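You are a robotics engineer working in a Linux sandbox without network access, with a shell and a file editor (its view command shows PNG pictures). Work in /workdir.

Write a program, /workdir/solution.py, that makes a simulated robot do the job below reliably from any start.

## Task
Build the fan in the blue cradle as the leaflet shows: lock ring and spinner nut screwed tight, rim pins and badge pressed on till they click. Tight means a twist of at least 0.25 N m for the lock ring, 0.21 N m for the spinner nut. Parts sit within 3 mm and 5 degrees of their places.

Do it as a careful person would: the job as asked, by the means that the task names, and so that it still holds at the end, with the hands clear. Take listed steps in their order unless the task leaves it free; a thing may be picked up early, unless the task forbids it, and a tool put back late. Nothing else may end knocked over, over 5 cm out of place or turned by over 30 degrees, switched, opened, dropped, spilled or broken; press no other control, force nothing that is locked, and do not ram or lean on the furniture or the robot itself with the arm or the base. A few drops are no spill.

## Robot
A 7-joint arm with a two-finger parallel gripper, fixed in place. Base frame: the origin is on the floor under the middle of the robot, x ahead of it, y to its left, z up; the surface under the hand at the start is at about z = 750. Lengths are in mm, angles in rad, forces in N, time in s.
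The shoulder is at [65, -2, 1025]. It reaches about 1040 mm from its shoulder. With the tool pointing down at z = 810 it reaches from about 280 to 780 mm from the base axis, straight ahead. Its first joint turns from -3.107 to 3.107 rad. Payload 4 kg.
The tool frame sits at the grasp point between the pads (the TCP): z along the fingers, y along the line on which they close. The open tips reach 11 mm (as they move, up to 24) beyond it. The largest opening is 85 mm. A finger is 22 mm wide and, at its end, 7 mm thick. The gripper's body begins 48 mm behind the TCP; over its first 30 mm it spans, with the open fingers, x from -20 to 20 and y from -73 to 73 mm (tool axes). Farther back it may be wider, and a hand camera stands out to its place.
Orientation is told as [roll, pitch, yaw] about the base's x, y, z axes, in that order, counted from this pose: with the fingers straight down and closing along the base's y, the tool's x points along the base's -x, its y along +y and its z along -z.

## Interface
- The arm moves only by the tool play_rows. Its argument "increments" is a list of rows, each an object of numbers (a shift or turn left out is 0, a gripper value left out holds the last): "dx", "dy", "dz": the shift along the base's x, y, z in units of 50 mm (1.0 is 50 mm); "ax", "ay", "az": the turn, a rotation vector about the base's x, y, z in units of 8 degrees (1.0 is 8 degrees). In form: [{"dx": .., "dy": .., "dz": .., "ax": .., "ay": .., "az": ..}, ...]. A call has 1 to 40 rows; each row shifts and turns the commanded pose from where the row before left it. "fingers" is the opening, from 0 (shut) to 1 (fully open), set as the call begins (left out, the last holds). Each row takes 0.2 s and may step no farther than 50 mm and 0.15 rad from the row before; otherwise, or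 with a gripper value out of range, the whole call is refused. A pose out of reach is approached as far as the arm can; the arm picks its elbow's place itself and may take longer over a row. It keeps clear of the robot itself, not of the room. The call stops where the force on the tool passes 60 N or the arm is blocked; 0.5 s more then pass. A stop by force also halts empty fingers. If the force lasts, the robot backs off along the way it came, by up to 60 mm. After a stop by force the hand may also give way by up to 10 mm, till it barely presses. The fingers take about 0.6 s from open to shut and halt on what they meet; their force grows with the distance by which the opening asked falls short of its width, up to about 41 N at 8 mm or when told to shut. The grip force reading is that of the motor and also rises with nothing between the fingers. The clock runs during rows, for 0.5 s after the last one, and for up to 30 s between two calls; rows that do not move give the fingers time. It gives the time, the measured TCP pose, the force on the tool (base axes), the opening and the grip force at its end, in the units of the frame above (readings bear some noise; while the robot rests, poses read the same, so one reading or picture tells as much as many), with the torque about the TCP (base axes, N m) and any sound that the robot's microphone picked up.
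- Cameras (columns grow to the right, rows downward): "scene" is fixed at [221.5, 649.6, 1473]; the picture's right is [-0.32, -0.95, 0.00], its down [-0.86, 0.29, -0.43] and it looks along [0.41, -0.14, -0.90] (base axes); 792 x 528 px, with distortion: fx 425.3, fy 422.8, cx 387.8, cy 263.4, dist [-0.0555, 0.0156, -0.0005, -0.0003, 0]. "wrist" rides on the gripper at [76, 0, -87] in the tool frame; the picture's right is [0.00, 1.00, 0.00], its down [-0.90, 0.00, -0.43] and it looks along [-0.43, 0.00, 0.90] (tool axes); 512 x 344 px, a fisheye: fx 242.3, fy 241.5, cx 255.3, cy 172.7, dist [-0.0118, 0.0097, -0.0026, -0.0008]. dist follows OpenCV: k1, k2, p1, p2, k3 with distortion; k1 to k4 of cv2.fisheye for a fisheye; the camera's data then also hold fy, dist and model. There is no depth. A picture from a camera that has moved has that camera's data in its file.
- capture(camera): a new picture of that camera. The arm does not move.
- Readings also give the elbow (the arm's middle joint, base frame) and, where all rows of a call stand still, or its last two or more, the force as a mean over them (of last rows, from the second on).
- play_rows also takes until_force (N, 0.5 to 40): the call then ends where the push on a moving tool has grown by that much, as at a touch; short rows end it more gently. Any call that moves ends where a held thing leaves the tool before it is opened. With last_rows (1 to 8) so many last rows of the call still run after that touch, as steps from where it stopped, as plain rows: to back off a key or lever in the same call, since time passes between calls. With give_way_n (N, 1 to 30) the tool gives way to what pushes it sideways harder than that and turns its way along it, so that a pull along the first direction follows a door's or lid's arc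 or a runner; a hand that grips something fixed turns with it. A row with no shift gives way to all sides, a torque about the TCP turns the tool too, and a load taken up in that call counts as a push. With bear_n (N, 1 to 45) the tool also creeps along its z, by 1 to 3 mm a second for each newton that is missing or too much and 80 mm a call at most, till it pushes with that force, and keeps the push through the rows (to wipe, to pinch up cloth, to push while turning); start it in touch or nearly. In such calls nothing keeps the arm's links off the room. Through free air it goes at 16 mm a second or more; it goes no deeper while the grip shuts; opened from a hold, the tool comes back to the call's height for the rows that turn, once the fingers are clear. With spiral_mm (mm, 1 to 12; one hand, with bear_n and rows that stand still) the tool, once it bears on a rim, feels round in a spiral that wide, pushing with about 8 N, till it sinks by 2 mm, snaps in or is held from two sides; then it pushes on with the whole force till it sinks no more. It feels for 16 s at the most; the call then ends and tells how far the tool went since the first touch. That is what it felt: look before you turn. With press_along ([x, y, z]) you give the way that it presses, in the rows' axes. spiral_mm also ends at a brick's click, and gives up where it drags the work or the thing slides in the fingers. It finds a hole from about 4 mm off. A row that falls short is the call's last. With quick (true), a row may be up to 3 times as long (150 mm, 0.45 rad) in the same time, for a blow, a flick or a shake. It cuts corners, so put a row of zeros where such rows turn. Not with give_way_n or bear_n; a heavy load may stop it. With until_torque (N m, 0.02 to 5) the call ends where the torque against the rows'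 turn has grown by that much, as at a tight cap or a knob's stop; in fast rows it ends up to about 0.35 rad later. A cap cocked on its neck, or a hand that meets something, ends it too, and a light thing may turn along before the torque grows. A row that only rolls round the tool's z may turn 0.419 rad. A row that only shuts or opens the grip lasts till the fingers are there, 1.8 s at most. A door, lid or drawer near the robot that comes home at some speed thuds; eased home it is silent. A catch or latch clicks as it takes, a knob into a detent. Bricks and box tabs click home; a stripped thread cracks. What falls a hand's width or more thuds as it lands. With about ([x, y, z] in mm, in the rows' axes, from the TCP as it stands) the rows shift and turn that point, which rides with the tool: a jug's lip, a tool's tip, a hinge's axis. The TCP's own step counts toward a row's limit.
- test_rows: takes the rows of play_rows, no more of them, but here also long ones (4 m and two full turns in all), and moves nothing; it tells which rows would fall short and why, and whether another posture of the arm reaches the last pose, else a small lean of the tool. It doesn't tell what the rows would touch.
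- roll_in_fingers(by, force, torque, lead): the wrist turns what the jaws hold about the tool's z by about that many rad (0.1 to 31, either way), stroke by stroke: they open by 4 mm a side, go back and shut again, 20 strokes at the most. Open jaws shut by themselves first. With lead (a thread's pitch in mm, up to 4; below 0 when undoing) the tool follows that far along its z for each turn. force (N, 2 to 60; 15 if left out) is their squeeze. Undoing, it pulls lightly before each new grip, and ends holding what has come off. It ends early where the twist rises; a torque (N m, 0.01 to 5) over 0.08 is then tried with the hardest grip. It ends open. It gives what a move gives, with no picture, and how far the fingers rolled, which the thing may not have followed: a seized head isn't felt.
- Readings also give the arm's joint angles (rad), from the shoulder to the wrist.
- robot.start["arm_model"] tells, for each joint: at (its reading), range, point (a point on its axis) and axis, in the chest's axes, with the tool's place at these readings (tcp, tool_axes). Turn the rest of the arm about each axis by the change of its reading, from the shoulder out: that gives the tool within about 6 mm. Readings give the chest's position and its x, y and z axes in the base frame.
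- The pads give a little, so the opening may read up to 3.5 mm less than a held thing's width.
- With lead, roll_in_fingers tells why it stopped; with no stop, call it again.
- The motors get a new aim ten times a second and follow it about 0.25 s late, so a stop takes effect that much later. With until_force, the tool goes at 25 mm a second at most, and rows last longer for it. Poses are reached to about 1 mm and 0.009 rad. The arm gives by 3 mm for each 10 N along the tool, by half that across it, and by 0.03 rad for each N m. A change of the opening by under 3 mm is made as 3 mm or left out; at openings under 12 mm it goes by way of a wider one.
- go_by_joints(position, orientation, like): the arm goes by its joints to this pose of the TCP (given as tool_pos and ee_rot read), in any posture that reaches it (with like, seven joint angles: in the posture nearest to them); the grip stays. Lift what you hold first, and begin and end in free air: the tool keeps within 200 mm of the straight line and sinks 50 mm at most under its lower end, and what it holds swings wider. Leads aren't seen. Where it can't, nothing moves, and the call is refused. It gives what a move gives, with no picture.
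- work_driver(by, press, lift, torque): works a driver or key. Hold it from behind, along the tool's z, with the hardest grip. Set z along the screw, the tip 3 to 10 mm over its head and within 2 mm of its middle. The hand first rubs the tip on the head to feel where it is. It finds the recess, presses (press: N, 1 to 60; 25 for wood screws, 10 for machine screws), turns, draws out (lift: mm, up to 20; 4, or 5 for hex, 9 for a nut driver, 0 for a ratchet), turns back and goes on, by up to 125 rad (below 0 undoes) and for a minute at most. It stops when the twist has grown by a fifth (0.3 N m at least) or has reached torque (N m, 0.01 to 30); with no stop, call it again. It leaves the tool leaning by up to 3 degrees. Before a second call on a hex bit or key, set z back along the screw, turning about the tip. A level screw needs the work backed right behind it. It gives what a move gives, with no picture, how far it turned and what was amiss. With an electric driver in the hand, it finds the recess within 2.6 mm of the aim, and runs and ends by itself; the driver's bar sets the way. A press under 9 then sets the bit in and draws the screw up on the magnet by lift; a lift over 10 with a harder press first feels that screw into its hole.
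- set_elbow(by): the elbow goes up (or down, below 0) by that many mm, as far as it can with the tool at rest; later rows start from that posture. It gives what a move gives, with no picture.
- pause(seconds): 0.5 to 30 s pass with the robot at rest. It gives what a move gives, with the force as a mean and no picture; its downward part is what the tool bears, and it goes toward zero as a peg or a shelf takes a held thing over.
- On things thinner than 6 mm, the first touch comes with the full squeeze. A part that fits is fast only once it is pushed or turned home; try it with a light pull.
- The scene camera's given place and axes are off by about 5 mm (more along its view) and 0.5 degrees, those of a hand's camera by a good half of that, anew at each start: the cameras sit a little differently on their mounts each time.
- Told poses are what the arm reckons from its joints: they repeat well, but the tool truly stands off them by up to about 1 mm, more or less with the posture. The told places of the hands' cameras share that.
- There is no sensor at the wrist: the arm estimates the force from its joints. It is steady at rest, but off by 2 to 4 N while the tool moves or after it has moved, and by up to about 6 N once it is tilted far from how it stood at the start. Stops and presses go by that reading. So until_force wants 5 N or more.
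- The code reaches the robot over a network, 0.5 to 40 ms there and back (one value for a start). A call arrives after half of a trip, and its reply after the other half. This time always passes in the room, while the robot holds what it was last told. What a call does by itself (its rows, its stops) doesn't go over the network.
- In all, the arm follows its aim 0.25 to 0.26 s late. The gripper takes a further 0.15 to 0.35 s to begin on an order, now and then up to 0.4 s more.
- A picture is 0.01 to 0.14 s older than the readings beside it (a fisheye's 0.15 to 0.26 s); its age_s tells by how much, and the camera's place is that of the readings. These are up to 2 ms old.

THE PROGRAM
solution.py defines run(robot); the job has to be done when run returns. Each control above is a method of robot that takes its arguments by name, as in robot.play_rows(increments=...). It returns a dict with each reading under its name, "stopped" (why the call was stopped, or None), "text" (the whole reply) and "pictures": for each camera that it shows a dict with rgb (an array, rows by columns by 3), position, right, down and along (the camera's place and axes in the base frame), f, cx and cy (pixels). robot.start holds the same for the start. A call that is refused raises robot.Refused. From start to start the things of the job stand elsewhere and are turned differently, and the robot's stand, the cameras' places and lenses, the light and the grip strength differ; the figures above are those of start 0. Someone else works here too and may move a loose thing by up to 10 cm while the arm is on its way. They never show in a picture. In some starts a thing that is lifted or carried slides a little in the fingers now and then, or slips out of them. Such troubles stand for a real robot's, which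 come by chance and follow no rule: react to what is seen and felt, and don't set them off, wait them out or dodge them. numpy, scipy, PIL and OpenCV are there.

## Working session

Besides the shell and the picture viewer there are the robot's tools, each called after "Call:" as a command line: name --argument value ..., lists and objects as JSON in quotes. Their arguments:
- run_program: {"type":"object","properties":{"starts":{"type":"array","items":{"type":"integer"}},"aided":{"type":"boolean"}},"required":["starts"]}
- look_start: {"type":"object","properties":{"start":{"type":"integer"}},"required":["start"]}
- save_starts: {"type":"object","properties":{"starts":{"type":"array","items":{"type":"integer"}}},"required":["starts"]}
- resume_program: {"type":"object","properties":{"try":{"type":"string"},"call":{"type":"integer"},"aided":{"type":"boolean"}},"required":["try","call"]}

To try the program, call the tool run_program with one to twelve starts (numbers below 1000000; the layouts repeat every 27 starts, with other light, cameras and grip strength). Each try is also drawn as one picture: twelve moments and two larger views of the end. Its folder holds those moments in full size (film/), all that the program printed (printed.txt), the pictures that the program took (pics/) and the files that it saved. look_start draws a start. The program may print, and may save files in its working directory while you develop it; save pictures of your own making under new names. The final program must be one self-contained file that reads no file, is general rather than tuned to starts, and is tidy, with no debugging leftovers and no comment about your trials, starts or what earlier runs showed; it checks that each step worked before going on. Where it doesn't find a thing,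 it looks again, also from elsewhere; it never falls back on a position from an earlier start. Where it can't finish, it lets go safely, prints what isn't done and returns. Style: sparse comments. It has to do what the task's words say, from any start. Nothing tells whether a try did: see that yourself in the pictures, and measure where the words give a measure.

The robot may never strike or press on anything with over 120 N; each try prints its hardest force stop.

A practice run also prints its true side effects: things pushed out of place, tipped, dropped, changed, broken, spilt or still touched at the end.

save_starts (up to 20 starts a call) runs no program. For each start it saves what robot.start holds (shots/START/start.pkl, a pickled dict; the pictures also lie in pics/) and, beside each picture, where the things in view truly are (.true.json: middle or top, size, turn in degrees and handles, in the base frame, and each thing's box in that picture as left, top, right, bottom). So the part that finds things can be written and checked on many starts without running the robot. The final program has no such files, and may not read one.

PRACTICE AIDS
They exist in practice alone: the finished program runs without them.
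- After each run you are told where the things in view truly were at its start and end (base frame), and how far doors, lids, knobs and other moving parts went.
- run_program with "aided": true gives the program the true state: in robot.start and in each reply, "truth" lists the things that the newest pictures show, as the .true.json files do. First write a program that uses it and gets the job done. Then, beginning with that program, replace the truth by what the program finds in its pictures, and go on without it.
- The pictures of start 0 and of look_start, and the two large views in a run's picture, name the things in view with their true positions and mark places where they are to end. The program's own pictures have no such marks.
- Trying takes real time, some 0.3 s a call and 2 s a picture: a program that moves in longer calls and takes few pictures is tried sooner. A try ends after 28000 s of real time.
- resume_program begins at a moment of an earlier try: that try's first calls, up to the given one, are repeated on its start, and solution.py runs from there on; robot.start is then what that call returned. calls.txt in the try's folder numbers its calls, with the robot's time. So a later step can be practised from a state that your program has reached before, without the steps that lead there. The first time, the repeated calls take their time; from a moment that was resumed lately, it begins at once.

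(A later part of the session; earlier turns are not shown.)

```bash
cd /workdir && cat src/c_view.py src/d_parts.py
```

```text
# ---------------------------------------------------------------- shapes

def rings(*profile, count=36):
    """Points on circles round the z axis, given as (radius, height)."""
    circle = heading(np.arange(count) * 2 * np.pi / count)
    return np.vstack([circle * r + UP * z for r, z in profile])


def block(xs, ys, zs):
    return np.array([[x, y, z] for x in xs for y in ys for z in zs], float)


def rounded(half_x, half_y, radius, zs):
    corner = rings(*((radius, z) for z in zs), count=24) @ spin(1e-3)
    return corner + np.sign(corner) * vec(half_x - radius, half_y - radius, 0)


def disc(inner, outer, z):
    return rings(*((r, z) for r in np.linspace(inner, outer, int(outer - inner) // 2 + 2)), count=int(outer * 3) + 6)


def patch(xs, ys, z):
    return block(*(np.linspace(*ends, int(ends[1] - ends[0]) // 2 + 2) for ends in (xs, ys)), (z,))


def around(points, count):
    return np.vstack([points @ spin(2 * np.pi * i / count) for i in range(count)])


def hand_pieces(width):
    """Convex pieces of the gripper that can hide things from its camera, in tool axes."""
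    gap, tip = width / 2, tip_reach(width)
    finger = np.vstack([block((-11, 9), (gap, gap + 8.5), (tip,)), block((-11, 9), (gap, gap + 14), (tip - 12, tip - 38))])
    links = np.vstack([block((19.5,), (gap + 3, gap + 30), (tip - 44,)), block((-19.5,), (gap - 1,), (tip - 46,)),
                       block((-19.5, 19.5), (6 + gap / 8, 50 + gap / 2), (-66,)), block((-19.5, 19.5), (6, 64), (-85,))])
    palm = np.vstack([block((-20, 20), (-15, 15), (-48,)), block((-20, 20), (-32, 32), (-53, -90))])
    return [finger, links, finger * [1, -1, 1], links * [1, -1, 1], palm]


# ---------------------------------------------------------------- pictures

def ramp(x, low, high):
    return np.clip((x - low) / (high - low), 0, 1)


class View:
    """A picture of the hand camera; `mount` corrects the camera's told place and axes."""

    def __init__(self, picture, mount, p, R, width):
        self.rgb = self.balanced(picture["rgb"].astype(np.float32))
        u, _, v = np.linalg.svd(np.array([picture[k] for k in ("right", "down", "along")], float))
        self.told = vec(picture["position"]), u @ v
        self.focal = vec(picture["f"], picture["fy"])
        self.centre = vec(picture["cx"], picture["cy"])
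        self.dist = vec(picture["dist"])
        self.p, self.R, self.width = p, R, width
        self.remount(mount)
        self.clear = self.unhidden()
        self.colours = None

    @staticmethod
    def balanced(rgb):
        """Scales the channels so that the green bench always looks the same."""
        r, g, b = np.moveaxis(cv2.blur(rgb, (5, 5)), -1, 0)
        bench = (g > 1.6 * r) & (g > 40) & (b > 0.65 * g) & (b < 1.17 * g)
        if bench.sum() < 2000:
            return rgb
        bench &= g >= np.percentile(g[bench], 30)
        return rgb * np.float32([57, 135, 125] / np.median(rgb[bench], axis=0))

    def remount(self, mount):
        eye, axes = self.told
        self.eye, self.axes = eye + mount[:3] @ axes, turn(mount[3:]) @ axes

    def unhidden(self):
        rows, columns = self.rgb.shape[:2]
        mask = np.zeros((rows, columns), np.uint8)
        cv2.circle(mask, tuple(int(c) for c in self.centre), int(self.focal[0] * 1.03), 1, -1)
        for piece in hand_pieces(self.width):
            outline = self.outline(piece @ self.R.T + self.p, 3.0)[0]
            cv2.fillPoly(mask, [np.round(self.project(outline) * 8).astype(np.int32)], 0, shift=3)
        return cv2.erode(mask, np.ones((3, 3)), borderValue=0).astype(np.float32)

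    def bend(self, theta):
        return np.polyval(vec(self.dist[::-1], 1), theta * theta)

    def project(self, points):
        q = (points - self.eye) @ self.axes.T
        r = np.hypot(q[..., 0], q[..., 1]) + 1e-9
        theta = np.minimum(np.arctan2(r, q[..., 2]), 1.45)
        return q[..., :2] * (theta * self.bend(theta) / r)[..., None] * self.focal + self.centre

    @staticmethod
    def sample(image, pixels):
        flat = pixels.astype(np.float32).reshape(-1, pixels.shape[-2], 2)
        values = cv2.remap(image, flat[..., 0], flat[..., 1], cv2.INTER_LINEAR)
        return values.reshape(pixels.shape[:-1] + image.shape[2:])

    def sees(self, points):
        return self.sample(self.clear, self.project(points)[None]).min() > 0.9

    def outline(self, points, spacing):
        """The silhouette of a convex piece: points along it and the planes that touch it there."""
        rays = points - self.eye
        ahead = unit(rays.mean(0))
        side = unit(np.cross(ahead, self.axes[1] + 1e-3))
        flat = rays @ np.array([side, np.cross(ahead, side)]).T / np.maximum(rays @ ahead, 1)[:, None]
        corners = points[cv2.convexHull(np.float32(flat * 1000), returnPoints=False)[:, 0]]
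        edges = np.roll(corners, -1, 0) - corners
        planes = unit(np.cross(edges, corners - self.eye))
        planes *= -np.sign((planes @ ahead).sum())
        seen = norm(np.cross(edges, unit(corners - self.eye)))
        ends = np.cumsum(seen)
        count = max(8, int(ends[-1] / spacing))
        marks = (np.arange(count) + 0.5) * ends[-1] / count
        i = np.searchsorted(ends, marks)
        return corners[i] + edges[i] * (1 - (ends[i] - marks) / seen[i])[:, None], planes[i], planes

    def colour(self, name):
        """How much each pixel looks like the named colour, from 0 to 1."""
        if self.colours is None:
            r, g, b = np.moveaxis(cv2.GaussianBlur(self.rgb, (0, 0), 0.6), -1, 0)
            green, blue, warm = (g - r) / (g + r + 8), (b - g) / (b + g + 8), (r - b) / (r + b + 8)
            plain = ramp(green, 0.26, 0.14) * ramp(warm, 0.3, 0.18) * ramp(blue, 0.14, 0.08)
            self.colours = dict(
                bench=ramp(green, 0.16, 0.3) * ramp(blue, 0.11, 0.05) * ramp(warm, 0, -0.15) * ramp(g, 25, 45),
                blue=ramp(blue, 0.07, 0.13) * ramp(b, 35, 55) * ramp(warm, -0.12, -0.22),
                yellow=ramp(warm, 0.12, 0.35) * ramp(green, -0.25, -0.2) * ramp(r, 35, 60),
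                orange=ramp(warm, 0.15, 0.35) * ramp(green, -0.15, -0.2),
                white=plain * ramp(r, 105, 140),
                dark=np.maximum(plain * ramp(r, 140, 110), ramp(g, 55, 35) * ramp(blue, 0.3, 0.2)))
        return self.colours[name]


# ---------------------------------------------------------------- fitting shapes to pictures

class Piece:
    """A convex piece whose outline is brighter inside than outside in the colour mix `mix`."""

    def __init__(self, points, mix, solid=True, keep=None, weight=1.0):
        self.points, self.solid, self.keep, self.weight = points, solid, keep, weight
        self.mix = None if mix is None else np.float32(unit(vec(mix)))


def edge_matches(view, pieces, p, R, reach):
    """Looks for the picture's edges across the outlines of pieces placed at p, R."""
    spacing = 1.5 * norm(p - view.eye) / view.focal[0]
    outlines = [view.outline(piece.points @ R.T + p, spacing) for piece in pieces]
    steps = np.arange(-reach - 1.5, reach + 1.51, 0.5)
    found = []
    for piece, (points, outward, _) in zip(pieces, outlines):
        if piece.mix is None:
            continue
        pixels = view.project(points)
        normal = unit(view.project(points + 0.1 * outward) - pixels)
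        use = view.sample(view.clear, pixels[:, None] + normal[:, None] * np.array([[-1.5], [1.5]])).min(1) > 0.9
        for other, (_, _, planes) in zip(pieces, outlines):
            if piece.solid and other.solid and other is not piece:
                use &= ((points - view.eye) @ planes.T).max(1) > spacing
        local = (points - p) @ R
        if piece.keep:
            use &= piece.keep(local, outward @ R)
        if not use.any():
            continue
        local, pixels, normal = local[use], pixels[use], normal[use]
        probes = pixels[:, None] + normal[:, None] * steps[:, None]
        slope = -2 * ndimage.gaussian_filter1d(view.sample(view.rgb, probes) @ piece.mix, 1.2, order=1, mode="nearest")
        appeal = slope * view.sample(view.clear, probes) * np.exp(-0.5 * (steps / (reach + 1)) ** 2)
        peak = (slope[:, 3:-3] >= slope[:, 2:-4]) & (slope[:, 3:-3] > slope[:, 4:-2])
        best = np.argmax(appeal[:, 3:-3] * peak, 1) + 3
        each = np.arange(len(best))
        left, top, right = (slope[each, best + k] for k in (-1, 0, 1))
        offset = steps[best] + 0.25 * (left - right) / np.minimum(left - 2 * top + right, -1e-6)
        sure = ramp(top, 3, 12) * peak[each, best - 3]
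        found.append(np.column_stack([local, pixels + normal * np.clip(offset, -reach, reach)[:, None], normal,
                                      sure, np.full(len(best), piece.weight)]))
    return np.vstack(found) if found else np.zeros((0, 9))


def solve(scene, slack, reaches):
    """Finds the values x, each within about its slack, for which scene(x) fits the pictures.

    scene(x) lists (view, pieces, p, R). Also gives the share of the outlines that was found.
    """
    slack = vec(slack)
    x = np.zeros(len(slack))
    free = np.flatnonzero(slack)

    def misses(x):
        return np.concatenate([((view.project(m[:, :3] @ R.T + p) - m[:, 3:5]) * m[:, 5:7]).sum(1)
                               for (view, _, p, R), m in zip(scene(x), matches)])

    for reach in reaches:
        matches = [edge_matches(*item, reach) for item in scene(x)]
        sure, weight = np.vstack(matches)[:, 7:].T
        if len(sure) < 8:
            return x, 0.0
        miss = misses(x)
        slopes = np.stack([(misses(x + 1e-3 * slack * (np.arange(len(x)) == i)) - miss) / 1e-3 for i in free], 1)
        step = np.zeros(len(free))
        for scale in (0.7 * reach, 0.35 * reach, 0.2 * reach):
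            w = 2 * sure * weight / (1 + ((miss + slopes @ step) / max(scale, 0.4)) ** 2) ** 2
            step = -np.linalg.solve(slopes.T * w @ slopes + np.eye(len(free)), slopes.T * w @ miss + x[free] / slack[free])
        x[free] += step * slack[free]
    return x, float(np.average(sure * (np.abs(misses(x)) < 0.9), weights=weight))


def fit(views, pieces, p, R, slack, reaches=(6, 4, 3, 2, 2), axes=None):
    """Fits a thing's pose; slack gives three shifts and three turns along `axes`."""
    axes = np.eye(3) if axes is None else axes

    def pose(x):
        return p + axes @ x[:3], turn(axes @ x[3:]) @ R

    x, quality = solve(lambda x: [(view, pieces, *pose(x)) for view in views], slack, reaches)
    return (*pose(x), quality)


class Chart:
    """A patch of the bench as the pictures show it, to be searched for things."""

    def __init__(self, views, centre, yaw, half, pitch=2.0):
        self.views, self.yaw, self.pitch = views, yaw, pitch
        xs, ys = (np.arange(-h, h + 1, pitch) for h in half)
        self.grid = vec(centre[:2], BENCH) + np.stack(np.meshgrid(xs, ys, [0], indexing="ij"), -1)[:, :, 0] @ spin(yaw).T
        self.layers = {}

    def layer(self, colour, z):
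        if (colour, z) not in self.layers:
            total, seen = 0, 1e-3
            for view in self.views:
                pixels = view.project(self.grid + UP * z)
                weight = view.sample(view.clear, pixels) * (400 / norm(self.grid - view.eye)) ** 2
                total, seen = total + weight * view.sample(view.colour(colour), pixels), seen + weight
            self.layers[colour, z] = np.float32(total / seen)
        return self.layers[colour, z]

    def match(self, marks, yaw):
        """How well each place fits the marks: (colour, points, whether they have that colour)."""
        score = 1.0
        for colour, points, wanted in marks:
            cells = np.round((points @ spin(yaw - self.yaw).T)[:, :2] / self.pitch).astype(int)
            size = np.abs(cells).max()
            kernel = np.zeros((2 * size + 1,) * 2, np.float32)
            np.add.at(kernel, tuple((cells + size).T), 1 / len(cells))
            share = cv2.filter2D(self.layer(colour, points[0, 2]), -1, kernel, borderType=cv2.BORDER_CONSTANT)
            score = score * (share if wanted else 1 - share)
        return score

    def peaks(self, marks, yaws, apart, count):
        """The best matches, as (score, place, yaw)."""
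        best, which = 0, 0
        for yaw in yaws:
            score = self.match(marks, yaw)
            best, which = np.maximum(best, score), np.where(score > best, yaw, which)
        found = []
        while len(found) < count and best.max() > 0.04:
            cell = np.unravel_index(best.argmax(), best.shape)
            found.append((float(best[cell]), self.grid[cell], which[cell]))
            best[norm(self.grid - self.grid[cell]) < apart] = 0
        return found


# ---------------------------------------------------------------- the parts

PALE, BLACK, GOLD, RUST, HOLE = (1, -0.3, 0), (0.3, -1, -0.8), (1, 0, -0.6), (1, 0, -0.3), (-1, -0.3, 0)
SIXTH = np.pi / 3
LUG_CIRCLE = 114.0


def sixfold(points, mix, **options):
    return [Piece(points @ spin(i * SIXTH).T, mix, **options) for i in range(6)]


def drum(radius, low, high):
    return radius, radius, radius, low, high


class Kind:
    """A sort of thing.

    pieces: its outlines; bulk: rounded prisms that hold it; marks: its colours as seen from above;
    period: the turn after which it looks the same, if it is not round; pinch: width, height and opening.
    """

    def __init__(self, name, pieces, bulk, marks=(), period=0, pinch=(0, 0, 0)):
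        self.name, self.pieces, self.bulk, self.marks = name, pieces, np.array(bulk, float), marks
        self.turns = np.arange(0, max(period, 1), 4) * DEG
        self.width, self.level, self.opening = pinch
        self.radius = np.hypot(*(self.bulk[:, :2] - self.bulk[:, 2:3]).T).max() + self.bulk[:, 2].max()
        self.height = self.bulk[:, 4].max()
        self.middle = self.bulk[0, 3:].mean()
        self.skin = np.vstack([rounded(x, y, r, np.linspace(low, high, int(high - low) // 25 + 2))
                               for x, y, r, low, high in bulk])


MOTOR = Kind(
    "motor",
    [Piece(rounded(27.8, 24.8, 7.8, (0, 60)), (0.6, -1, -0.5)),
     Piece(rings((18.3, 60), (18.3, 63.2), count=6), (1, 1, 1), solid=False, keep=lambda p, n: p[:, 2] < 62),
     Piece(rings((13.6, 63), (13.6, 79)), (1, 1, 1), solid=False, keep=lambda p, n: p[:, 2] > 70, weight=0.4),
     Piece(rings((4, 79), (4, 126), count=12), None)],
    [(28, 25, 7, 0, 60), drum(14, 60, 79), drum(4, 79, 126)],
    [("dark", around(np.vstack([patch((21, 26), (-18, 18), 60), patch((-20, 20), (20, 23), 60)]), 2), True),
     ("white", disc(7, 12, 75), True)], 180, (27.5, 65, 50))
REAR_GUARD = Kind(
    "rear guard",
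    [Piece(rings((36, 0), (36, 4)), BLACK, solid=False),
     Piece(rings((18.2, 1.7), count=6), (-0.3, 1, 0.8), solid=False, weight=2),
     Piece(rings((105.7, 31.5), (105.7, 39.7), count=72), BLACK),
     *sixfold(block((105, 121.8), (-10.6, 10.6), (31.5, 43.5)), BLACK, weight=2)],
    [drum(60, 0, 12), drum(100, 10, 32), drum(122, 31, 44)],
    [("dark", disc(101, 105, 36), True), ("dark", disc(22, 34, 4), True), ("dark", disc(0, 12, 4), False),
     ("dark", around(patch((108, 120), (-8, 8), 40), 6), True)], 60, (6, 30, 26))
RING = Kind(
    "lock ring",
    [Piece(rings((24.5, 0), (24.5, 14)), PALE), Piece(rings((14.05, 14)), HOLE, solid=False)],
    [drum(25, 0, 14)],
    [("white", disc(16, 22, 14), True), ("white", disc(33, 39, 7), False), ("white", disc(0, 4, 14), False)],
    pinch=(49, 2.5, 66))
COLLAR = Kind(
    "shaft collar",
    [Piece(rings((8.7, 10)), GOLD, solid=False), Piece(rings((4.2, 10)), HOLE, solid=False),
     Piece(rings((8.8, 0), (8.8, 10)), BLACK, solid=False, keep=lambda p, n: p[:, 2] < 1, weight=0.4)],
    [drum(9, 0, 10)],
    [("yellow", disc(5, 8, 10), True), ("yellow", disc(13, 18, 7), False)], pinch=(17.5, 2, 30))
BLADE = np.array([(x, y, 11.7 + 0.2 * y - 0.04 * x) for x, y in (
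    (33, 24), (49, 46.5), (60, 50.7), (70, 46.5), (79.5, 36), (86, 20), (87.5, 4.5), (82.5, -13.5), (72, -24.5),
    (58, -27), (41, -22))])
IMPELLER = Kind(
    "impeller",
    [Piece(rings((20.9, 21.8)), RUST, solid=False), Piece(rings((4.2, 21.8)), HOLE, solid=False, weight=3),
     *[Piece(BLADE @ spin(2 * i * SIXTH).T, RUST, solid=False, keep=lambda p, n: norm(p[:, :2]) > 44, weight=0.2)
       for i in range(3)]],
    [drum(90, 0, 22)],
    [("orange", disc(8, 19, 22), True), ("orange", around(patch((50, 78), (-16, 38), 12), 3), True),
     ("orange", around(patch((50, 78), (-9, 9), 12) @ spin(-71 * DEG), 3), False)], 120, (41.5, 12.5, 50))
NUT = Kind(
    "spinner nut", [Piece(rings((14.4, 0), (14.4, 18.3), (11.5, 22)), BLACK)], [drum(15, 0, 22)],
    [("dark", disc(0, 11, 14), True), ("dark", disc(22, 28, 7), False)], pinch=(29.5, 5, 44))
FRONT_GUARD = Kind(
    "front guard",
    [Piece(rings((21.8, 42), (21.8, 57.3)), BLACK), Piece(rings((6.5, 57), (6.5, 64), count=12), None),
     Piece(rings((105.3, 0), (105.3, 8), count=72), BLACK, solid=False, keep=lambda p, n: p[:, 2] < 1, weight=0.3),
     *sixfold(block((108, 122), (-7.5, 7.5), (4,)), (1, 0, 0), solid=False, weight=2,
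              keep=lambda p, n: norm(p[:, :2]) > 111),
     *sixfold(rings((2.65, 4), count=16) + vec(LUG_CIRCLE, 0, 0), (-1, 0, 0), solid=False, weight=2)],
    [drum(122, 0, 4), drum(105.5, 0, 20), drum(92, 20, 36), drum(66, 36, 44), drum(22, 42, 64)],
    [("dark", disc(101, 105, 4), True), ("dark", disc(9, 19, 57), True),
     ("bench", around(patch((109, 120), (-5, 5), 4), 6), False)], 60, (43.5, 46, 64))
PIN = Kind(
    "rim pin",
    [Piece(rings((6.4, 0), (6.4, 10.9), count=24), GOLD),
     Piece(rings((2.4, 0), (2.4, -9.2), (1.3, -10.7), count=12), GOLD, weight=2)],
    [drum(6.5, 0, 11), drum(2.5, -11, 0)],
    [("yellow", disc(0, 5, 7), True), ("yellow", disc(19, 24, 7), False)], pinch=(13, 4, 22))
BADGE = Kind(
    "badge",
    [Piece(rings((20.8, 0), (20.8, 9.8), (19.8, 11)), GOLD),
     Piece(rings((13.2, 11)), (1, 0.5, 0), solid=False), Piece(rings((14.8, 11)), (-1, -0.5, 0), solid=False)],
    [drum(21, 0, 11)],
    [("yellow", disc(0, 18, 11), True), ("yellow", disc(26, 32, 7), False)], pinch=(41.5, 2, 58))
PARTS = {IMPELLER: 1, REAR_GUARD: 1, FRONT_GUARD: 1, MOTOR: 1, BADGE: 1, RING: 1, NUT: 1, COLLAR: 1, PIN: 6}

RACK_AT = vec(-170, 0, 0)
RACK_HOLES = [vec(0, 34 * (i - 2.5), 16) for i in range(6)]
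RACK = Kind(
    "rack",
    [Piece(rounded(15.15, 100.1, 5, (16,)), (0, -0.5, 1), solid=False),
     *[Piece(rings((2.4, 0), count=16) + hole, (0, 0, -1), solid=False, weight=3) for hole in RACK_HOLES]],
    [(15.2, 100.2, 5, 0, 16)])
CRADLE = Kind(
    "cradle",
    [Piece(block((-37.35, 37.35), (-40.35, 40.35), (10, 36)), (-1, 0, 1)),
     Piece(rounded(60, 65, 10.7, (0, 10)), PALE, solid=False, keep=lambda p, n: p[:, 2] > 5)],
    [(60, 65, 10, 0, 10), (55, 60, 6, 10, 14), (37.5, 40.5, 1, 10, 36)],
    [("blue", around(np.vstack([patch((29, 35), (-36, 36), 36), patch((-33, 33), (32, 38), 36)]), 2), True),
     ("blue", patch((-11, 11), (-95, 95), 16) + RACK_AT, True), ("white", around(patch((-50, 50), (50, 60), 10), 2), True)],
    360)
LEAFLET = Kind(
    "leaflet", [], [(100, 215, 1, 0, 300)],
    [("white", patch((4, 14), (-200, 200), 10), True), ("bench", patch((-20, -8), (-200, 200), 0), True),
     ("bench", np.vstack([patch((0, 16), (230, 250), 0), patch((0, 16), (-250, -230), 0)]), True)])
FAN = Kind("fan", [], [drum(60, 0, 82), drum(124, 80, 130), drum(92, 130, 146), drum(66, 146, 180)])


class Thing:
    def __init__(self, kind, p, R):
        self.kind, self.p, self.R = kind, p, R
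        self.loose = kind in PARTS

    @property
    def middle(self):
        return self.p + self.kind.middle * self.R[:, 2]

    @property
    def yaw(self):
        return bearing(self.R[:, 1]) - np.pi / 2

    @property
    def tilt(self):
        return np.arccos(np.clip(self.R[2, 2], -1, 1))

    def distance(self, points):
        local = ((points - self.p) @ self.R)[:, None]
        half, radius, (low, high) = self.kind.bulk[:, :2], self.kind.bulk[:, 2], self.kind.bulk[:, 3:].T
        q = np.abs(local[..., :2]) - half + radius[:, None]
        aside = norm(np.maximum(q, 0)) + np.minimum(q.max(-1), 0) - radius
        above = np.maximum(low - local[..., 2], local[..., 2] - high)
        return (np.hypot(np.maximum(aside, 0), np.maximum(above, 0)) + np.minimum(np.maximum(aside, above), 0)).min(1)


def resting(kind, spot, yaw, tilt=0.0):
    """The pose of a thing on the bench with its middle over `spot` and its foot tipped toward `yaw`."""
    R = spin(yaw) @ turn([0, -tilt, 0])
    return vec((spot - kind.middle * R[:, 2])[:2], BENCH - (kind.skin @ R[2]).min()), R


def fit_resting(views, kind, spot, yaw, tilt=0.0):
    """Fits a thing that lies on the bench; gives the fit's quality and the thing."""
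    def pose(x):
        return resting(kind, spot + vec(x[:2], 0), yaw + x[2], tilt + x[3])

    slack = [4, 4, 0.2 * (len(kind.turns) > 1 or np.sin(tilt) > 0.02), 0.12 * (abs(wrap(tilt, np.pi / 2)) > 0.02)]
    x, quality = solve(lambda x: [(view, kind.pieces, *pose(x)) for view in views], slack, (6, 4, 3, 2, 2))
    return quality, Thing(kind, *pose(x))


def recognise(views, kind, spot, yaw, propped=False):
    """The best of the ways in which a thing may lie at a spot; a pin may be propped up on a neighbour."""
    def best(stances):
        return max((fit_resting(views, kind, spot, *stance) for stance in stances), key=lambda found: found[0])

    if kind is not PIN:
        return best([(yaw + a * DEG,) for a in ((-12, 0, 12, 78, 90, 102) if kind is MOTOR else (0,))])
    flat = best([(a * DEG, np.pi / 2) for a in range(0, 360, 30)])
    yaw = flat[1].yaw
    raised = best([(yaw, np.pi)] + [(yaw + a, 115 * DEG) for a in (-0.3, 0, 0.3) if propped])
    return raised if raised[0] > flat[0] + 0.06 and raised[1].tilt > 100 * DEG else flat


def loft(*sections):
    """Points on a solid given by rectangles (x0, x1, y0, y1, z)."""
    points = []
    for a, b in zip(sections, sections[1:]):
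        for x0, x1, y0, y1, z in np.linspace(a, b, int(abs(a[4] - b[4])) // 12 + 2):
            xs, ys = np.linspace(x0, x1, int(x1 - x0) // 7 + 2), np.linspace(y0, y1, int(y1 - y0) // 12 + 2)
            points += [block(xs, (y0, y1), (z,)), block((x0, x1), ys, (z,))]
    return np.unique(np.vstack(points), axis=0)


HAND_BODY = np.vstack([
    loft((-20, 20, -20, 20, -48), (-28, 28, -34, 34, -78)), loft((66, 97, -17, 17, -79), (40, 99, -20, 20, -120)),
    loft((35, 82, -46, 46, -132), (35, 82, -46, 46, -167)), loft((-59, -30, -21, 21, -79), (-59, -30, -21, 21, -121)),
    rings(*((39 if z > -160 else 50, z) for z in range(-85, -370, -25)), count=16)])


@functools.lru_cache(maxsize=None)
def hand_skin(width):
    """Points all over the hand, in tool axes."""
    gap, tip = width / 2, tip_reach(width)
    finger = loft((-11, 11, gap, gap + 8, tip), (-11, 11, gap, gap + 13, tip - 12), (-11, 11, gap, gap + 15, tip - 37),
                  (-20, 20, gap + 1, gap + 31, tip - 42), (-20, 20, 15, 58 + 0.35 * gap, -66), (-20, 20, 15, 60, -85))
    return np.vstack([finger, finger * [1, -1, 1], HAND_BODY])


def pinch(spot, side, lean, width):
    """The tool's pose with the pads' lowest edge at `spot`, shut on something that wide."""
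    R = attitude(side, lean)
    edge = vec(-np.clip(lean / 0.06, -9, 9), 0, tip_reach(width))
    return spot - R @ edge + UP * (11 - abs(edge[0])) * abs(np.sin(lean)), R
```

```bash
cd /workdir && cat src/e_cell.py
```

```text
# ---------------------------------------------------------------- getting about and finding things

HOVER = 40.0


def tool_for(hold, p, R):
    """The tool's pose that brings a thing held like `hold` to p, R."""
    tool = R @ hold[1].T
    return p - tool @ hold[0], tool


class Cell:
    """The arm among the things on the bench."""

    def __init__(self, robot):
        self.robot, self.arm = robot, Arm(robot)
        self.mount = np.zeros(6)
        self.things, self.spots = [], []
        self.cradle = self.rack = self.held = self.hold = None

    def all(self, kind):
        return [thing for thing in self.things if thing.kind is kind]

    def held_pose(self):
        return self.arm.p + self.arm.R @ self.hold[0], self.arm.R @ self.hold[1]

    def room(self, points, ignore=(), enough=30.0, extra=()):
        """The gap between the points and the things, if it is less than enough."""
        gap = enough
        for thing in (*self.things, *extra):
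            if thing is not self.held and thing not in ignore:
                near = norm(points - thing.p) < np.hypot(thing.kind.radius, thing.kind.height) + max(gap, 0)
                if near.any():
                    gap = min(gap, thing.distance(points[near]).min())
        return gap

    def route(self, p, R, margin=16.0):
        """The lowest clear way to a pose: up, round the base and down."""
        arm = self.arm
        skin = hand_skin(self.held.kind.width if self.held else arm.opening)
        if self.held:
            skin = np.vstack([skin, self.held.kind.skin @ self.hold[1].T + self.hold[0]])

        def room(q, Q):
            points = skin @ Q.T + q
            return min(self.room(points, enough=margin + 3), points[:, 2].min() - BENCH)

        a, b = arm.polar(arm.aim_p, arm.aim_R, arm.reply["joint angles"][6]), arm.polar(p, R)
        leaving, arriving = (min(margin, room(*pose) - 3) for pose in ((arm.aim_p, arm.aim_R), (p, R)))
        across = min(margin, max(leaving, arriving) + 6) if norm(p - arm.aim_p) < 60 else margin
        for cost in range(16):
            for pull in range(min(cost, 4) + 1):
                over = [c.copy() for c in (a, b)]
                for c in over:
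                    c[1], c[2] = min(c[1], max(c[1] - 25 * pull ** 1.7, 380)), max(a[2], b[2]) + 22 * (cost - pull)
                legs = [arm.arc(c, d) for c, d in zip([a, *over], [*over, b])]
                if all(arm.span(*pose) < arm.longest and room(*pose) >= need
                       for i, need in ((1, across), (0, leaving), (2, arriving)) for pose in legs[i]):
                    return sum(legs, []) or [(p, R)]
        raise Trouble("no clear way")

    def travel(self, p, R):
        arm = self.arm
        for _ in range(3):
            arm.play(self.route(p, R))
            if arm.reply["stopped"]:
                raise Trouble(f"stopped on the way: {arm.reply['stopped']}")
            arm.raise_elbow()
            if norm(arm.p - p) < 4 and norm(rotvec(arm.R @ R.T)) < 0.04:
                return
        raise Trouble("a pose was not reached")

    def look(self):
        arm = self.arm
        arm.rest()
        return View(self.robot.capture(camera="wrist")["pictures"]["wrist"], self.mount, arm.p, arm.R, arm.width)

    def look_down(self, target, height, side):
        """A picture from over a place, or from as near to that as the arm gets with ease."""
        inward = unit(vec((self.arm.shoulder - target)[:2], 0))
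        for back in range(0, 500, 25):
            for lean in (25 * DEG, 12 * DEG, 40 * DEG):
                R = attitude(side, lean)
                p = target + back * inward + height * UP - R @ LENS
                if self.arm.ease(p, R) > 0.3 and self.room(hand_skin(85) @ R.T + p) > 25:
                    self.travel(p, R)
                    return self.look()
        raise Trouble("no place to look from")

    def overviews(self, shift=0.0):
        cradle = self.cradle
        self.arm.grip(85)
        return [self.look_down(cradle.p + cradle.R @ vec(shift, v + shift, 0), 400, cradle.yaw) for v in (350, 0, -350)]

    def chart(self, views, pitch=2.5):
        return Chart(views, self.cradle.p + 60 * self.cradle.R[:, 0], self.cradle.yaw, (340, 620), pitch)

    def find_cradle(self):
        arm, views = self.arm, []
        start = bearing(arm.p - arm.shoulder)
        for step in (-15, -45, -75, 15, -105, 45, -135):
            self.travel(*arm.from_polar(vec(start + step * DEG, 330, 1080, 0, -0.44, 0)))
            views.append(self.look())
            found = Chart(views, arm.shoulder, 0, (750, 750), 5).peaks(CRADLE.marks, CRADLE.turns, 60, 1)
            if found and found[0][0] > (0.45 if len(views) < 3 else 0.2):
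                return Thing(CRADLE, found[0][1], spin(found[0][2]))
        raise Trouble("the cradle was not found")

    def find_leaflet(self, views):
        chart = self.chart(views, 5)
        found = chart.peaks(LEAFLET.marks, self.cradle.yaw + np.arange(-42, 43, 3) * DEG, 100, 1)
        if found and found[0][0] > 0.4:
            _, edge, yaw = found[0]
            R = spin(yaw) @ turn([0, 26 * DEG, 0])
            self.things = [thing for thing in self.things if thing.kind is not LEAFLET]
            self.things.append(Thing(LEAFLET, edge + 96 * R[:, 0], R))

    def calibrate(self, overview):
        """Measures the cradle and the camera's mounting from pictures all round."""
        seed, views = self.cradle, [overview]
        middle = seed.p + seed.R @ vec(-72, 0, 165)
        outward = bearing(middle - self.arm.shoulder)
        stands = [(middle, outward + a * DEG, 0) for a in (-140, -47, 47, 140)]
        stands += [(middle + s * 90 * seed.R[:, 1], seed.yaw + s * 70 * DEG, 20 * DEG) for s in (1, -1)]
        for p, side, lean in stands:
            if self.arm.ease(p, attitude(side, lean)) > 0:
                self.travel(p, attitude(side, lean))
                views.append(self.look())

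        def scene(x):
            p, R = seed.p + x[6:9], spin(seed.yaw + x[9])
            for view in views:
                view.remount(x[:6])
            return [(view, kind.pieces, q, R) for view in views for kind, q in ((CRADLE, p), (RACK, p + R @ RACK_AT))]

        x, quality = solve(scene, [4, 4, 5, 0.01, 0.01, 0.01, 10, 10, 0, 0.1], (12, 10, 8, 6, 4, 3, 2, 2))
        if quality < 0.65:
            raise Trouble("the cradle could not be measured")
        self.mount = x[:6]
        self.cradle, self.rack = (Thing(kind, *item[2:]) for kind, item in zip((CRADLE, RACK), scene(x)))
        self.things = self.all(LEAFLET) + [self.cradle, self.rack]
        return views[1:]

    def search(self, chart, kind, count, but=None):
        """The likeliest things of a kind on a chart, leaving out what is known already, except `but`."""
        found = []
        for score, spot, yaw in chart.peaks(kind.marks, kind.turns, max(11, kind.radius), 2 * count + 10):
            middle = (spot + UP * max(kind.middle, 6))[None]
            others = [thing for thing in self.things if thing.loose and thing is not but or thing.kind is LEAFLET]
            views = sorted((view for view in chart.views if view.sees(middle)), key=lambda view: norm(view.eye - spot))
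            if score > 0.3 and views and all(thing.distance(middle)[0] > 0 for thing in others):
                quality, thing = recognise(views[:4], kind, spot, yaw, self.room(middle, [but]) < 17)
                found.append((score * quality, thing))
        kept = []
        for worth, thing in sorted(found, key=lambda item: -item[0]):
            if worth > 0.33 and all(norm(thing.middle - other.middle) > 9 for other in kept):
                kept.append(thing)
        return kept[:count]

    def survey(self):
        """Finds the cradle, the leaflet, all parts and the places where parts may be put down."""
        self.things = []
        self.cradle = self.find_cradle()
        views = self.overviews()
        self.find_leaflet(views)
        for _, spot, yaw in self.chart(views).peaks(CRADLE.marks, self.cradle.yaw + np.arange(-6, 7) * DEG, 60, 1):
            self.cradle = Thing(CRADLE, spot, spin(yaw))
        views += self.calibrate(views[1])
        for shift in (-70, 70, None):
            for view in views:
                view.remount(self.mount)
            chart = self.chart(views)
            for kind, count in PARTS.items():
                if len(self.all(kind)) < count:
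                    self.things += self.search(chart, kind, count - len(self.all(kind)))
            if shift is None or all(len(self.all(kind)) == count for kind, count in PARTS.items()):
                break
            views = self.overviews(shift)
        self.find_leaflet(views[:3])
        bare = chart.match([("bench", disc(0, 30, 0), True)], 0)[::10, ::10].ravel() > 0.75
        spots = chart.grid[::10, ::10].reshape(-1, 3)
        for thing in self.things:
            bare |= thing.loose & (norm(spots - thing.p) < thing.kind.radius + 15)
        local = (spots - self.cradle.p) @ self.cradle.R
        self.spots = spots[bare & (local[:, 0] > RACK_AT[0] - 15) & (np.abs(local[:, 1]) < 470)]

    def locate(self, thing):
        """Measures a loose thing from where the hand stands; tells whether it was still there."""
        propped = self.room(thing.middle[None], [thing]) < 17
        quality, seen = recognise([self.look()], thing.kind, thing.middle, thing.yaw, propped)
        others = [other for other in self.all(thing.kind) if other is not thing]
        if quality < 0.5 or any(norm(other.middle - seen.middle) < 9 for other in others):
            return False
        thing.p, thing.R = seen.p, seen.R
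        return True

    def seek(self, thing):
        """Finds a thing again: near its last place first, then on the whole bench."""
        self.arm.grip(85)
        place = vec(thing.p[:2], BENCH)
        outward = bearing(place - self.arm.shoulder)
        for shift in (None, 0, -70, 70):
            if shift is None:
                views = [self.look_down(place, 320, outward + a) for a in (-0.6, 0.6)]
                chart = Chart(views, place, 0, (150 + thing.kind.radius,) * 2)
            else:
                chart = self.chart(self.overviews(shift))
            for seen in self.search(chart, thing.kind, 1, thing):
                thing.p, thing.R = seen.p, seen.R
                return
        raise Trouble(f"the {thing.kind.name} is not to be found")
```

```bash
cd /workdir && cat src/f_hands.py src/g_job.py
```

```text
# ---------------------------------------------------------------- taking and putting down

SIDES = np.arange(0, 360, 15) * DEG
STANDING_LEAN = 55 * DEG


class Grip:
    """A way to take a thing; `hold` is the thing's pose in the tool's axes once the fingers have shut."""

    def __init__(self, thing, spot, side, lean=0.0, cost=0.0):
        self.p, self.R = pinch(spot, side, lean, thing.kind.width)
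        self.hold = (thing.p - self.p) @ self.R, self.R.T @ thing.R
        self.cost = cost


def grips(thing, leans=(0,)):
    """Grips on an upright thing, the hand leaning by so many degrees."""
    kind, spot = thing.kind, thing.p + UP * thing.kind.level
    if kind is REAR_GUARD:
        return [Grip(thing, spot + 102.7 * heading(a), a + s * np.pi / 2)
                for a in thing.yaw + (np.arange(6) + 0.5) * SIXTH for s in (1, -1)]
    if kind is IMPELLER:
        between = [(136 + 0.3 * lean, max(0, 7 - lean / 3.4), lean) for lean in leans if lean < 30] + [(316, -7, 0)]
        return [Grip(thing, spot + off * heading(side), side, lean * DEG, lean / 20) for a, off, lean in between
                for side in thing.yaw + (a + np.array([0, 120, 240])) * DEG]
    offsets = (0, 5, -5) if kind is PIN else (0,)
    return [Grip(thing, spot + off * heading(side), side, lean * DEG, abs(lean) / 20 + abs(off) / 50)
            for side in SIDES for lean in leans for off in offsets]


def standing_grip(pin):
    """The grip from behind with which a lying pin can be stood on its stem."""
    if abs(pin.tilt - np.pi / 2) > 8 * DEG:
        return []
    return [Grip(pin, vec((pin.p + 6.8 * pin.R[:, 2])[:2], BENCH + 1.5), pin.yaw, STANDING_LEAN)]


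def rough_grips(thing):
    """Grips that are good enough to take a thing elsewhere."""
    if thing.kind is not PIN:
        return grips(thing, (0, 12, 24, 36, 48))
    found, on_head = [], thing.tilt > 150 * DEG
    for side in thing.yaw + SIDES:
        skew = wrap(side - thing.yaw, np.pi)
        squared = Thing(PIN, *resting(PIN, thing.middle, side + np.pi if on_head else thing.yaw + skew, thing.tilt))
        for off, lean in ((0, 0), (4, 0), (-4, 0), (8, 0), (-8, 0), (0, 15), (0, 30), (0, -15)):
            if on_head and not lean or not on_head and abs(skew) < 46 * DEG:
                spot = vec((thing.middle + off * heading(side))[:2], BENCH + (3.5 if on_head else 1.5))
                found.append(Grip(squared, spot, side, lean * DEG, abs(off) / 30 + abs(lean) / 40 + abs(skew) * (not on_head)))
    return found


class Handler(Cell):
    """Picks things up and puts them down."""

    def comfort(self, p, R, opening, ignore, extra=(), lifts=(0, HOVER / 2, HOVER)):
        """From 0 (impossible) to 2: how easily the hand gets down to a pose and away again."""
        ease = min(self.arm.ease(p + h * UP, R) for h in (lifts[0], lifts[-1]))
        if ease <= 0:
            return 0.0
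        points = hand_skin(opening) @ R.T + p
        gap = 12.0 if points[:, 2].min() > BENCH - 3 else 0.0
        for h in lifts:
            gap = self.room(points + h * UP, ignore, gap, extra)
            if gap < 0.8:
                return 0.0
        return min(1.0, 2 * ease) * (1 + np.sqrt(gap / 12)) - 0.03 * min(1.0, 2 * ease) * abs(self.arm.polar(p, R)[5])

    def ranked(self, thing, options, extra=()):
        """The possible grips with their worth, best first."""
        rated = [(self.comfort(grip.p, grip.R, thing.kind.opening, [thing], extra), grip) for grip in options]
        rated = [(worth - grip.cost - 0.05 * norm(rotvec(grip.R @ self.arm.R.T)), grip) for worth, grip in rated if worth]
        return sorted(rated, key=lambda item: -item[0])

    def plan(self, thing, options, goals, ignore=(), lifts=(0, HOVER)):
        """The best grip and goal that go together, or None."""
        best, chosen = -np.inf, None
        for worth, grip in self.ranked(thing, options):
            if worth + 1.9 < best + 0.25:
                break
            for goal in goals:
                there = self.comfort(*tool_for(grip.hold, *goal), thing.kind.opening, [thing, *ignore], lifts=lifts)
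                if there and worth + there > best:
                    best, chosen = worth + there, (grip, goal)
        return chosen

    def plan_move(self, thing, good_grips, extra=()):
        """A grip and a free place where the thing can then be taken with one of good_grips, or None."""
        kind, options = thing.kind, self.ranked(thing, rough_grips(thing))[:8]
        tilt = min(thing.tilt, np.pi / 2 + np.pi / 2 - STANDING_LEAN)
        reach = norm((self.spots - self.arm.shoulder)[:, :2])
        spots = self.spots[(reach > 300) & (reach < 660)]
        others = [other for other in (*self.things, *extra) if other is not thing]
        gaps = np.min([other.distance(spots + h * UP) for other in others for h in (5, 35)], 0) - kind.radius
        costs = norm(spots - thing.p) / 300 - np.minimum(gaps, 45) / 25
        for enough in (1.75, 1.3, 0.5) if options else ():
            for spot in [spots[i] for i in np.argsort(costs) if gaps[i] > 18][:70]:
                for yaw in thing.yaw + np.array(sorted(wrap(SIDES[::2]), key=abs)):
                    there = Thing(kind, *resting(kind, spot, yaw, np.pi / 2 * (kind is PIN)))
                    if not any(self.comfort(g.p, g.R, kind.opening, [thing], extra) > enough for g in good_grips(there)):
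                        if len(kind.turns) == 1 and kind is not PIN:
                            break
                        continue
                    goal = resting(kind, spot, yaw, tilt)
                    for _, grip in options:
                        if self.comfort(*tool_for(grip.hold, *goal), kind.opening, [thing]) > enough - 0.2:
                            return grip, goal
        return None

    def holding(self):
        return abs(self.arm.width - self.held.kind.width + 0.5) < 3.5

    def take(self, thing, planner):
        """Looks at a thing and lifts it with the grip that the planner gives; gives the planner's goal."""
        arm, measured = self.arm, False
        for _ in range(6):
            plan = planner()
            if plan is None:
                return None
            grip, goal = plan
            if measured and norm(grip.p + HOVER * UP - arm.p) < 12 and norm(rotvec(grip.R @ arm.R.T)) < 0.3:
                break
            arm.grip(thing.kind.opening)
            self.travel(grip.p + HOVER * UP, grip.R)
            measured = not thing.loose or self.locate(thing)
            if not measured:
                self.seek(thing)
        else:
            raise Trouble(f"the {thing.kind.name} could not be measured")
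        arm.settle(grip.p + 22 * UP, grip.R)
        if arm.feel(grip.p - arm.p, 7, 3) and arm.p[2] > grip.p[2] + 2:
            raise Trouble(f"something is in the way at the {thing.kind.name}")
        arm.settle(grip.p, grip.R)
        arm.grip(0)
        self.held, self.hold = thing, (grip.hold[0] + (grip.p - arm.p) @ grip.R * [1, 0, 1], grip.hold[1])
        if self.holding():
            arm.shift(HOVER * UP, step=14)
        if not self.holding():
            raise Trouble(f"the {thing.kind.name} was not gripped")
        return goal

    def release(self, up=HOVER):
        thing = self.held
        thing.p, thing.R = self.held_pose()
        self.arm.grip(thing.kind.opening)
        self.held = None
        self.arm.shift(up * UP, step=14)

    def put_down(self, p, R):
        thing = self.held
        self.travel(*tool_for(self.hold, p + 25 * UP, R))
        self.arm.settle(*tool_for(self.hold, p + 8 * UP, R))
        self.arm.feel(-12 * UP, 5, 1.2)
        self.release()
        thing.p, thing.R = resting(thing.kind, thing.middle, thing.yaw, np.pi / 2 * (thing.kind is PIN))
        thing.loose = True

    def move(self, thing, good_grips, extra=()):
        goal = self.take(thing, lambda: self.plan_move(thing, good_grips, extra))
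        if goal:
            self.put_down(*goal)
        return goal is not None

    def fetch(self, thing, good_grips, goals, **options):
        """Takes a thing so that it can go to one of the goals, moving it first if need be."""
        for _ in range(4):
            goal = self.take(thing, lambda: self.plan(thing, good_grips(thing), goals, **options))
            if goal:
                return goal
            if not thing.loose or not self.move(thing, good_grips):
                break
        raise Trouble(f"the {thing.kind.name} cannot be reached")

    def check_hold(self, slack):
        """Measures how the held thing sits in the fingers; tells whether it was seen there."""
        arm = self.arm
        p, R, quality = fit([self.look()], self.held.kind.pieces, *self.held_pose(), slack, axes=arm.R)
        if quality > 0.45:
            self.hold = (p - arm.p) @ arm.R, arm.R.T @ R
        return quality > 0.45


# ---------------------------------------------------------------- the job

SHAFT_TOP = 126.0
LEVELS = {REAR_GUARD: 60.0, RING: 64.0, COLLAR: 80.0, IMPELLER: 90.0, NUT: 112.0, FRONT_GUARD: 100.0, BADGE: 158.2}
ENTRIES = {REAR_GUARD: 79.0, RING: 79.0, FRONT_GUARD: 104.0, BADGE: 164.0}
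THREAD_LENGTH, THREAD_PITCH = 7.0, 1.25
TORQUES = {RING: 0.5, NUT: 0.42}
PROBES = [np.zeros(3), *(r * heading(a * DEG) for r, step in ((1.4, 90), (2.4, 45)) for a in range(0, 360, step))]


class Job(Handler):
    """The steps of the leaflet."""

    def __init__(self, robot):
        super().__init__(robot)
        self.foot = None

    def one(self, kind):
        if not self.all(kind):
            raise Trouble(f"the {kind.name} was not found")
        return self.all(kind)[0]

    def lower(self, p, R, entry, slop=2.5, force=6.0):
        """Feels the held thing down to a pose, from where it begins to engage; tells whether it got there."""
        arm = self.arm
        for probe in PROBES:
            arm.settle(*tool_for(self.hold, p + probe + (entry + 2.5) * UP, R), within=0.3)
            arm.feel(-(entry + 2.5 + slop) * UP, force, 1.2)
            if not self.holding():
                raise Trouble(f"the {self.held.kind.name} left the fingers")
            high = self.held_pose()[0][2] - p[2]
            if high < slop:
                return True
            arm.shift(max(entry + 3 - high, 1) * UP, step=8, free=False)
        return False

    def rack_pin(self, pin):
        """Stands a lying pin in the rack, where it can be taken from above."""
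        rack = self.rack
        holes = [hole for hole in (rack.p + rack.R @ h for h in RACK_HOLES)
                 if all(other.loose or norm(other.p - hole) > 5 for other in self.all(PIN))]
        p, R = self.fetch(pin, standing_grip, [(hole + 7 * UP, spin(a)) for hole in holes for a in SIDES], ignore=[rack])
        if not self.check_hold((0.4, 0.2, 0.4, 0.01, 0.02, 0.02)):
            raise Trouble("the pin sits badly in the fingers")
        self.travel(*tool_for(self.hold, p + 25 * UP, R))
        seen, _, quality = fit([self.look()], RACK.pieces, rack.p, rack.R, (1, 1, 1, 0, 0, 0), (3, 2, 2))
        if not self.lower(p + (seen - rack.p) * (quality > 0.5), R, 4, 1.5, 5):
            raise Trouble("the pin did not go into the rack")
        self.release()
        pin.p, pin.R, pin.loose = p - 7 * UP, R, False
        seen, _, quality = fit([self.look()], PIN.pieces[:1], pin.p, R, (1, 1, 3, 0, 0, 0))
        if quality < 0.4 or norm(seen - pin.p) > 5:
            pin.loose = True
            self.seek(pin)
            raise Trouble("the pin did not stay in the rack")

    def clear_way(self, kind):
        """Moves a part aside that could not be taken once the guard overhangs it."""
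        thing, fan = self.one(kind), [Thing(FAN, self.cradle.p, self.cradle.R)]
        best = max(self.comfort(g.p, g.R, kind.opening, [thing], fan) for g in grips(thing))
        if thing.loose and best < 1.5 and norm(thing.p - self.cradle.p) < 260:
            self.move(thing, grips, fan)

    def inspect(self, thing, pieces=None, slack=(2, 2, 3, 0.02, 0.02, 0.06)):
        """Measures a part of the fan from two sides; gives the quality of the fit."""
        arm, kind, views = self.arm, thing.kind, []
        arm.grip(85)
        outward = bearing(self.foot - arm.shoulder)
        sides = sorted((outward - 0.8, outward + 0.8), key=lambda side: -heading(side) @ arm.R[:, 0])
        height, lean = (235, 18 * DEG) if kind.radius > 100 and not thing.loose else (max(thing.p[2] - BENCH, 120) + 50, 0)
        for side in sides:
            self.travel(vec(self.foot[:2], BENCH + height) - 60 * np.sin(lean) * heading(side), attitude(side, lean))
            views.append(self.look())
        slack = vec(slack[:5], slack[5] * (len(kind.turns) > 1))
        thing.p, thing.R, quality = fit(views, pieces or kind.pieces, thing.p, thing.R, slack)
        return quality

    def fit_motor(self):
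        motor, foot = self.one(MOTOR), self.cradle.p + 10 * UP
        goals = [(foot, self.cradle.R @ spin(a * DEG)) for a in (90, -90)]
        p, R = self.fetch(motor, grips, goals)
        self.travel(*tool_for(self.hold, p + 44 * UP, R))
        if not self.lower(p, R, 27, force=8):
            raise Trouble("the motor did not go into the cradle")
        self.release(75)
        self.foot, motor.loose = foot, False
        self.inspect(motor)
        self.foot = vec(motor.p[:2], foot[2])

    def put_on(self, kind, turns, rest=0.0):
        """Lowers a part over the shaft, to `rest` above its final place."""
        thing, arm = self.one(kind), self.arm
        place = self.foot + (LEVELS[kind] + rest) * UP
        clear = max(SHAFT_TOP, ENTRIES.get(kind, 0), 135 * (kind is FRONT_GUARD)) + 16 - LEVELS[kind] - rest
        p, R = self.fetch(thing, grips, [(place, spin(a)) for a in turns], ignore=[t for t in self.things if not t.loose],
                          lifts=(0, clear))
        if kind.radius > 100 and not self.check_hold((3, 3, 3, 0.1, 0.1, 0.05) if kind is REAR_GUARD else (1, 1, 1, 0.03, 0.03, 0.05)):
            raise Trouble(f"the {kind.name} sits badly in the fingers")
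        self.travel(*tool_for(self.hold, p + clear * UP, R))
        self.peek()
        entry = ENTRIES.get(kind, SHAFT_TOP) - LEVELS[kind] - rest
        arm.move(*tool_for(self.hold, p + (entry + 4) * UP, R), step=8, until_force=8)
        if not self.lower(p, R, entry):
            raise Trouble(f"the {kind.name} did not go on")
        return thing

    def confirm(self, thing):
        thing.loose = False
        self.inspect(thing)
        if thing.kind in (RING, COLLAR, IMPELLER, NUT):
            self.foot = vec(thing.p[:2], self.foot[2])

    def slide_on(self, kind, turns=SIDES[::2]):
        thing = self.put_on(kind, turns)
        self.release(70 if kind is not FRONT_GUARD else 40)
        self.confirm(thing)

    def screw_on(self, kind):
        arm = self.arm
        thing = self.put_on(kind, SIDES[::2], THREAD_LENGTH)
        for _ in range(6):
            reply = arm.note(self.robot.roll_in_fingers(by=31.0, force=20, torque=TORQUES[kind], lead=THREAD_PITCH))
            arm.resync()
            if reply["stopped"]:
                break
        self.release(70 if kind is RING else 40)
        thing.p, thing.R = self.foot + LEVELS[kind] * UP, np.eye(3)
        self.confirm(thing)

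    def fit_rear_guard(self):
        self.slide_on(REAR_GUARD, self.one(MOTOR).yaw + np.arange(6) * SIXTH)

    def fit_front_guard(self):
        rear = self.one(REAR_GUARD)
        self.inspect(rear, REAR_GUARD.pieces[2:], (1, 1, 1, 0.01, 0.01, 0.06))
        self.slide_on(FRONT_GUARD, rear.yaw + np.arange(6) * SIXTH)
```

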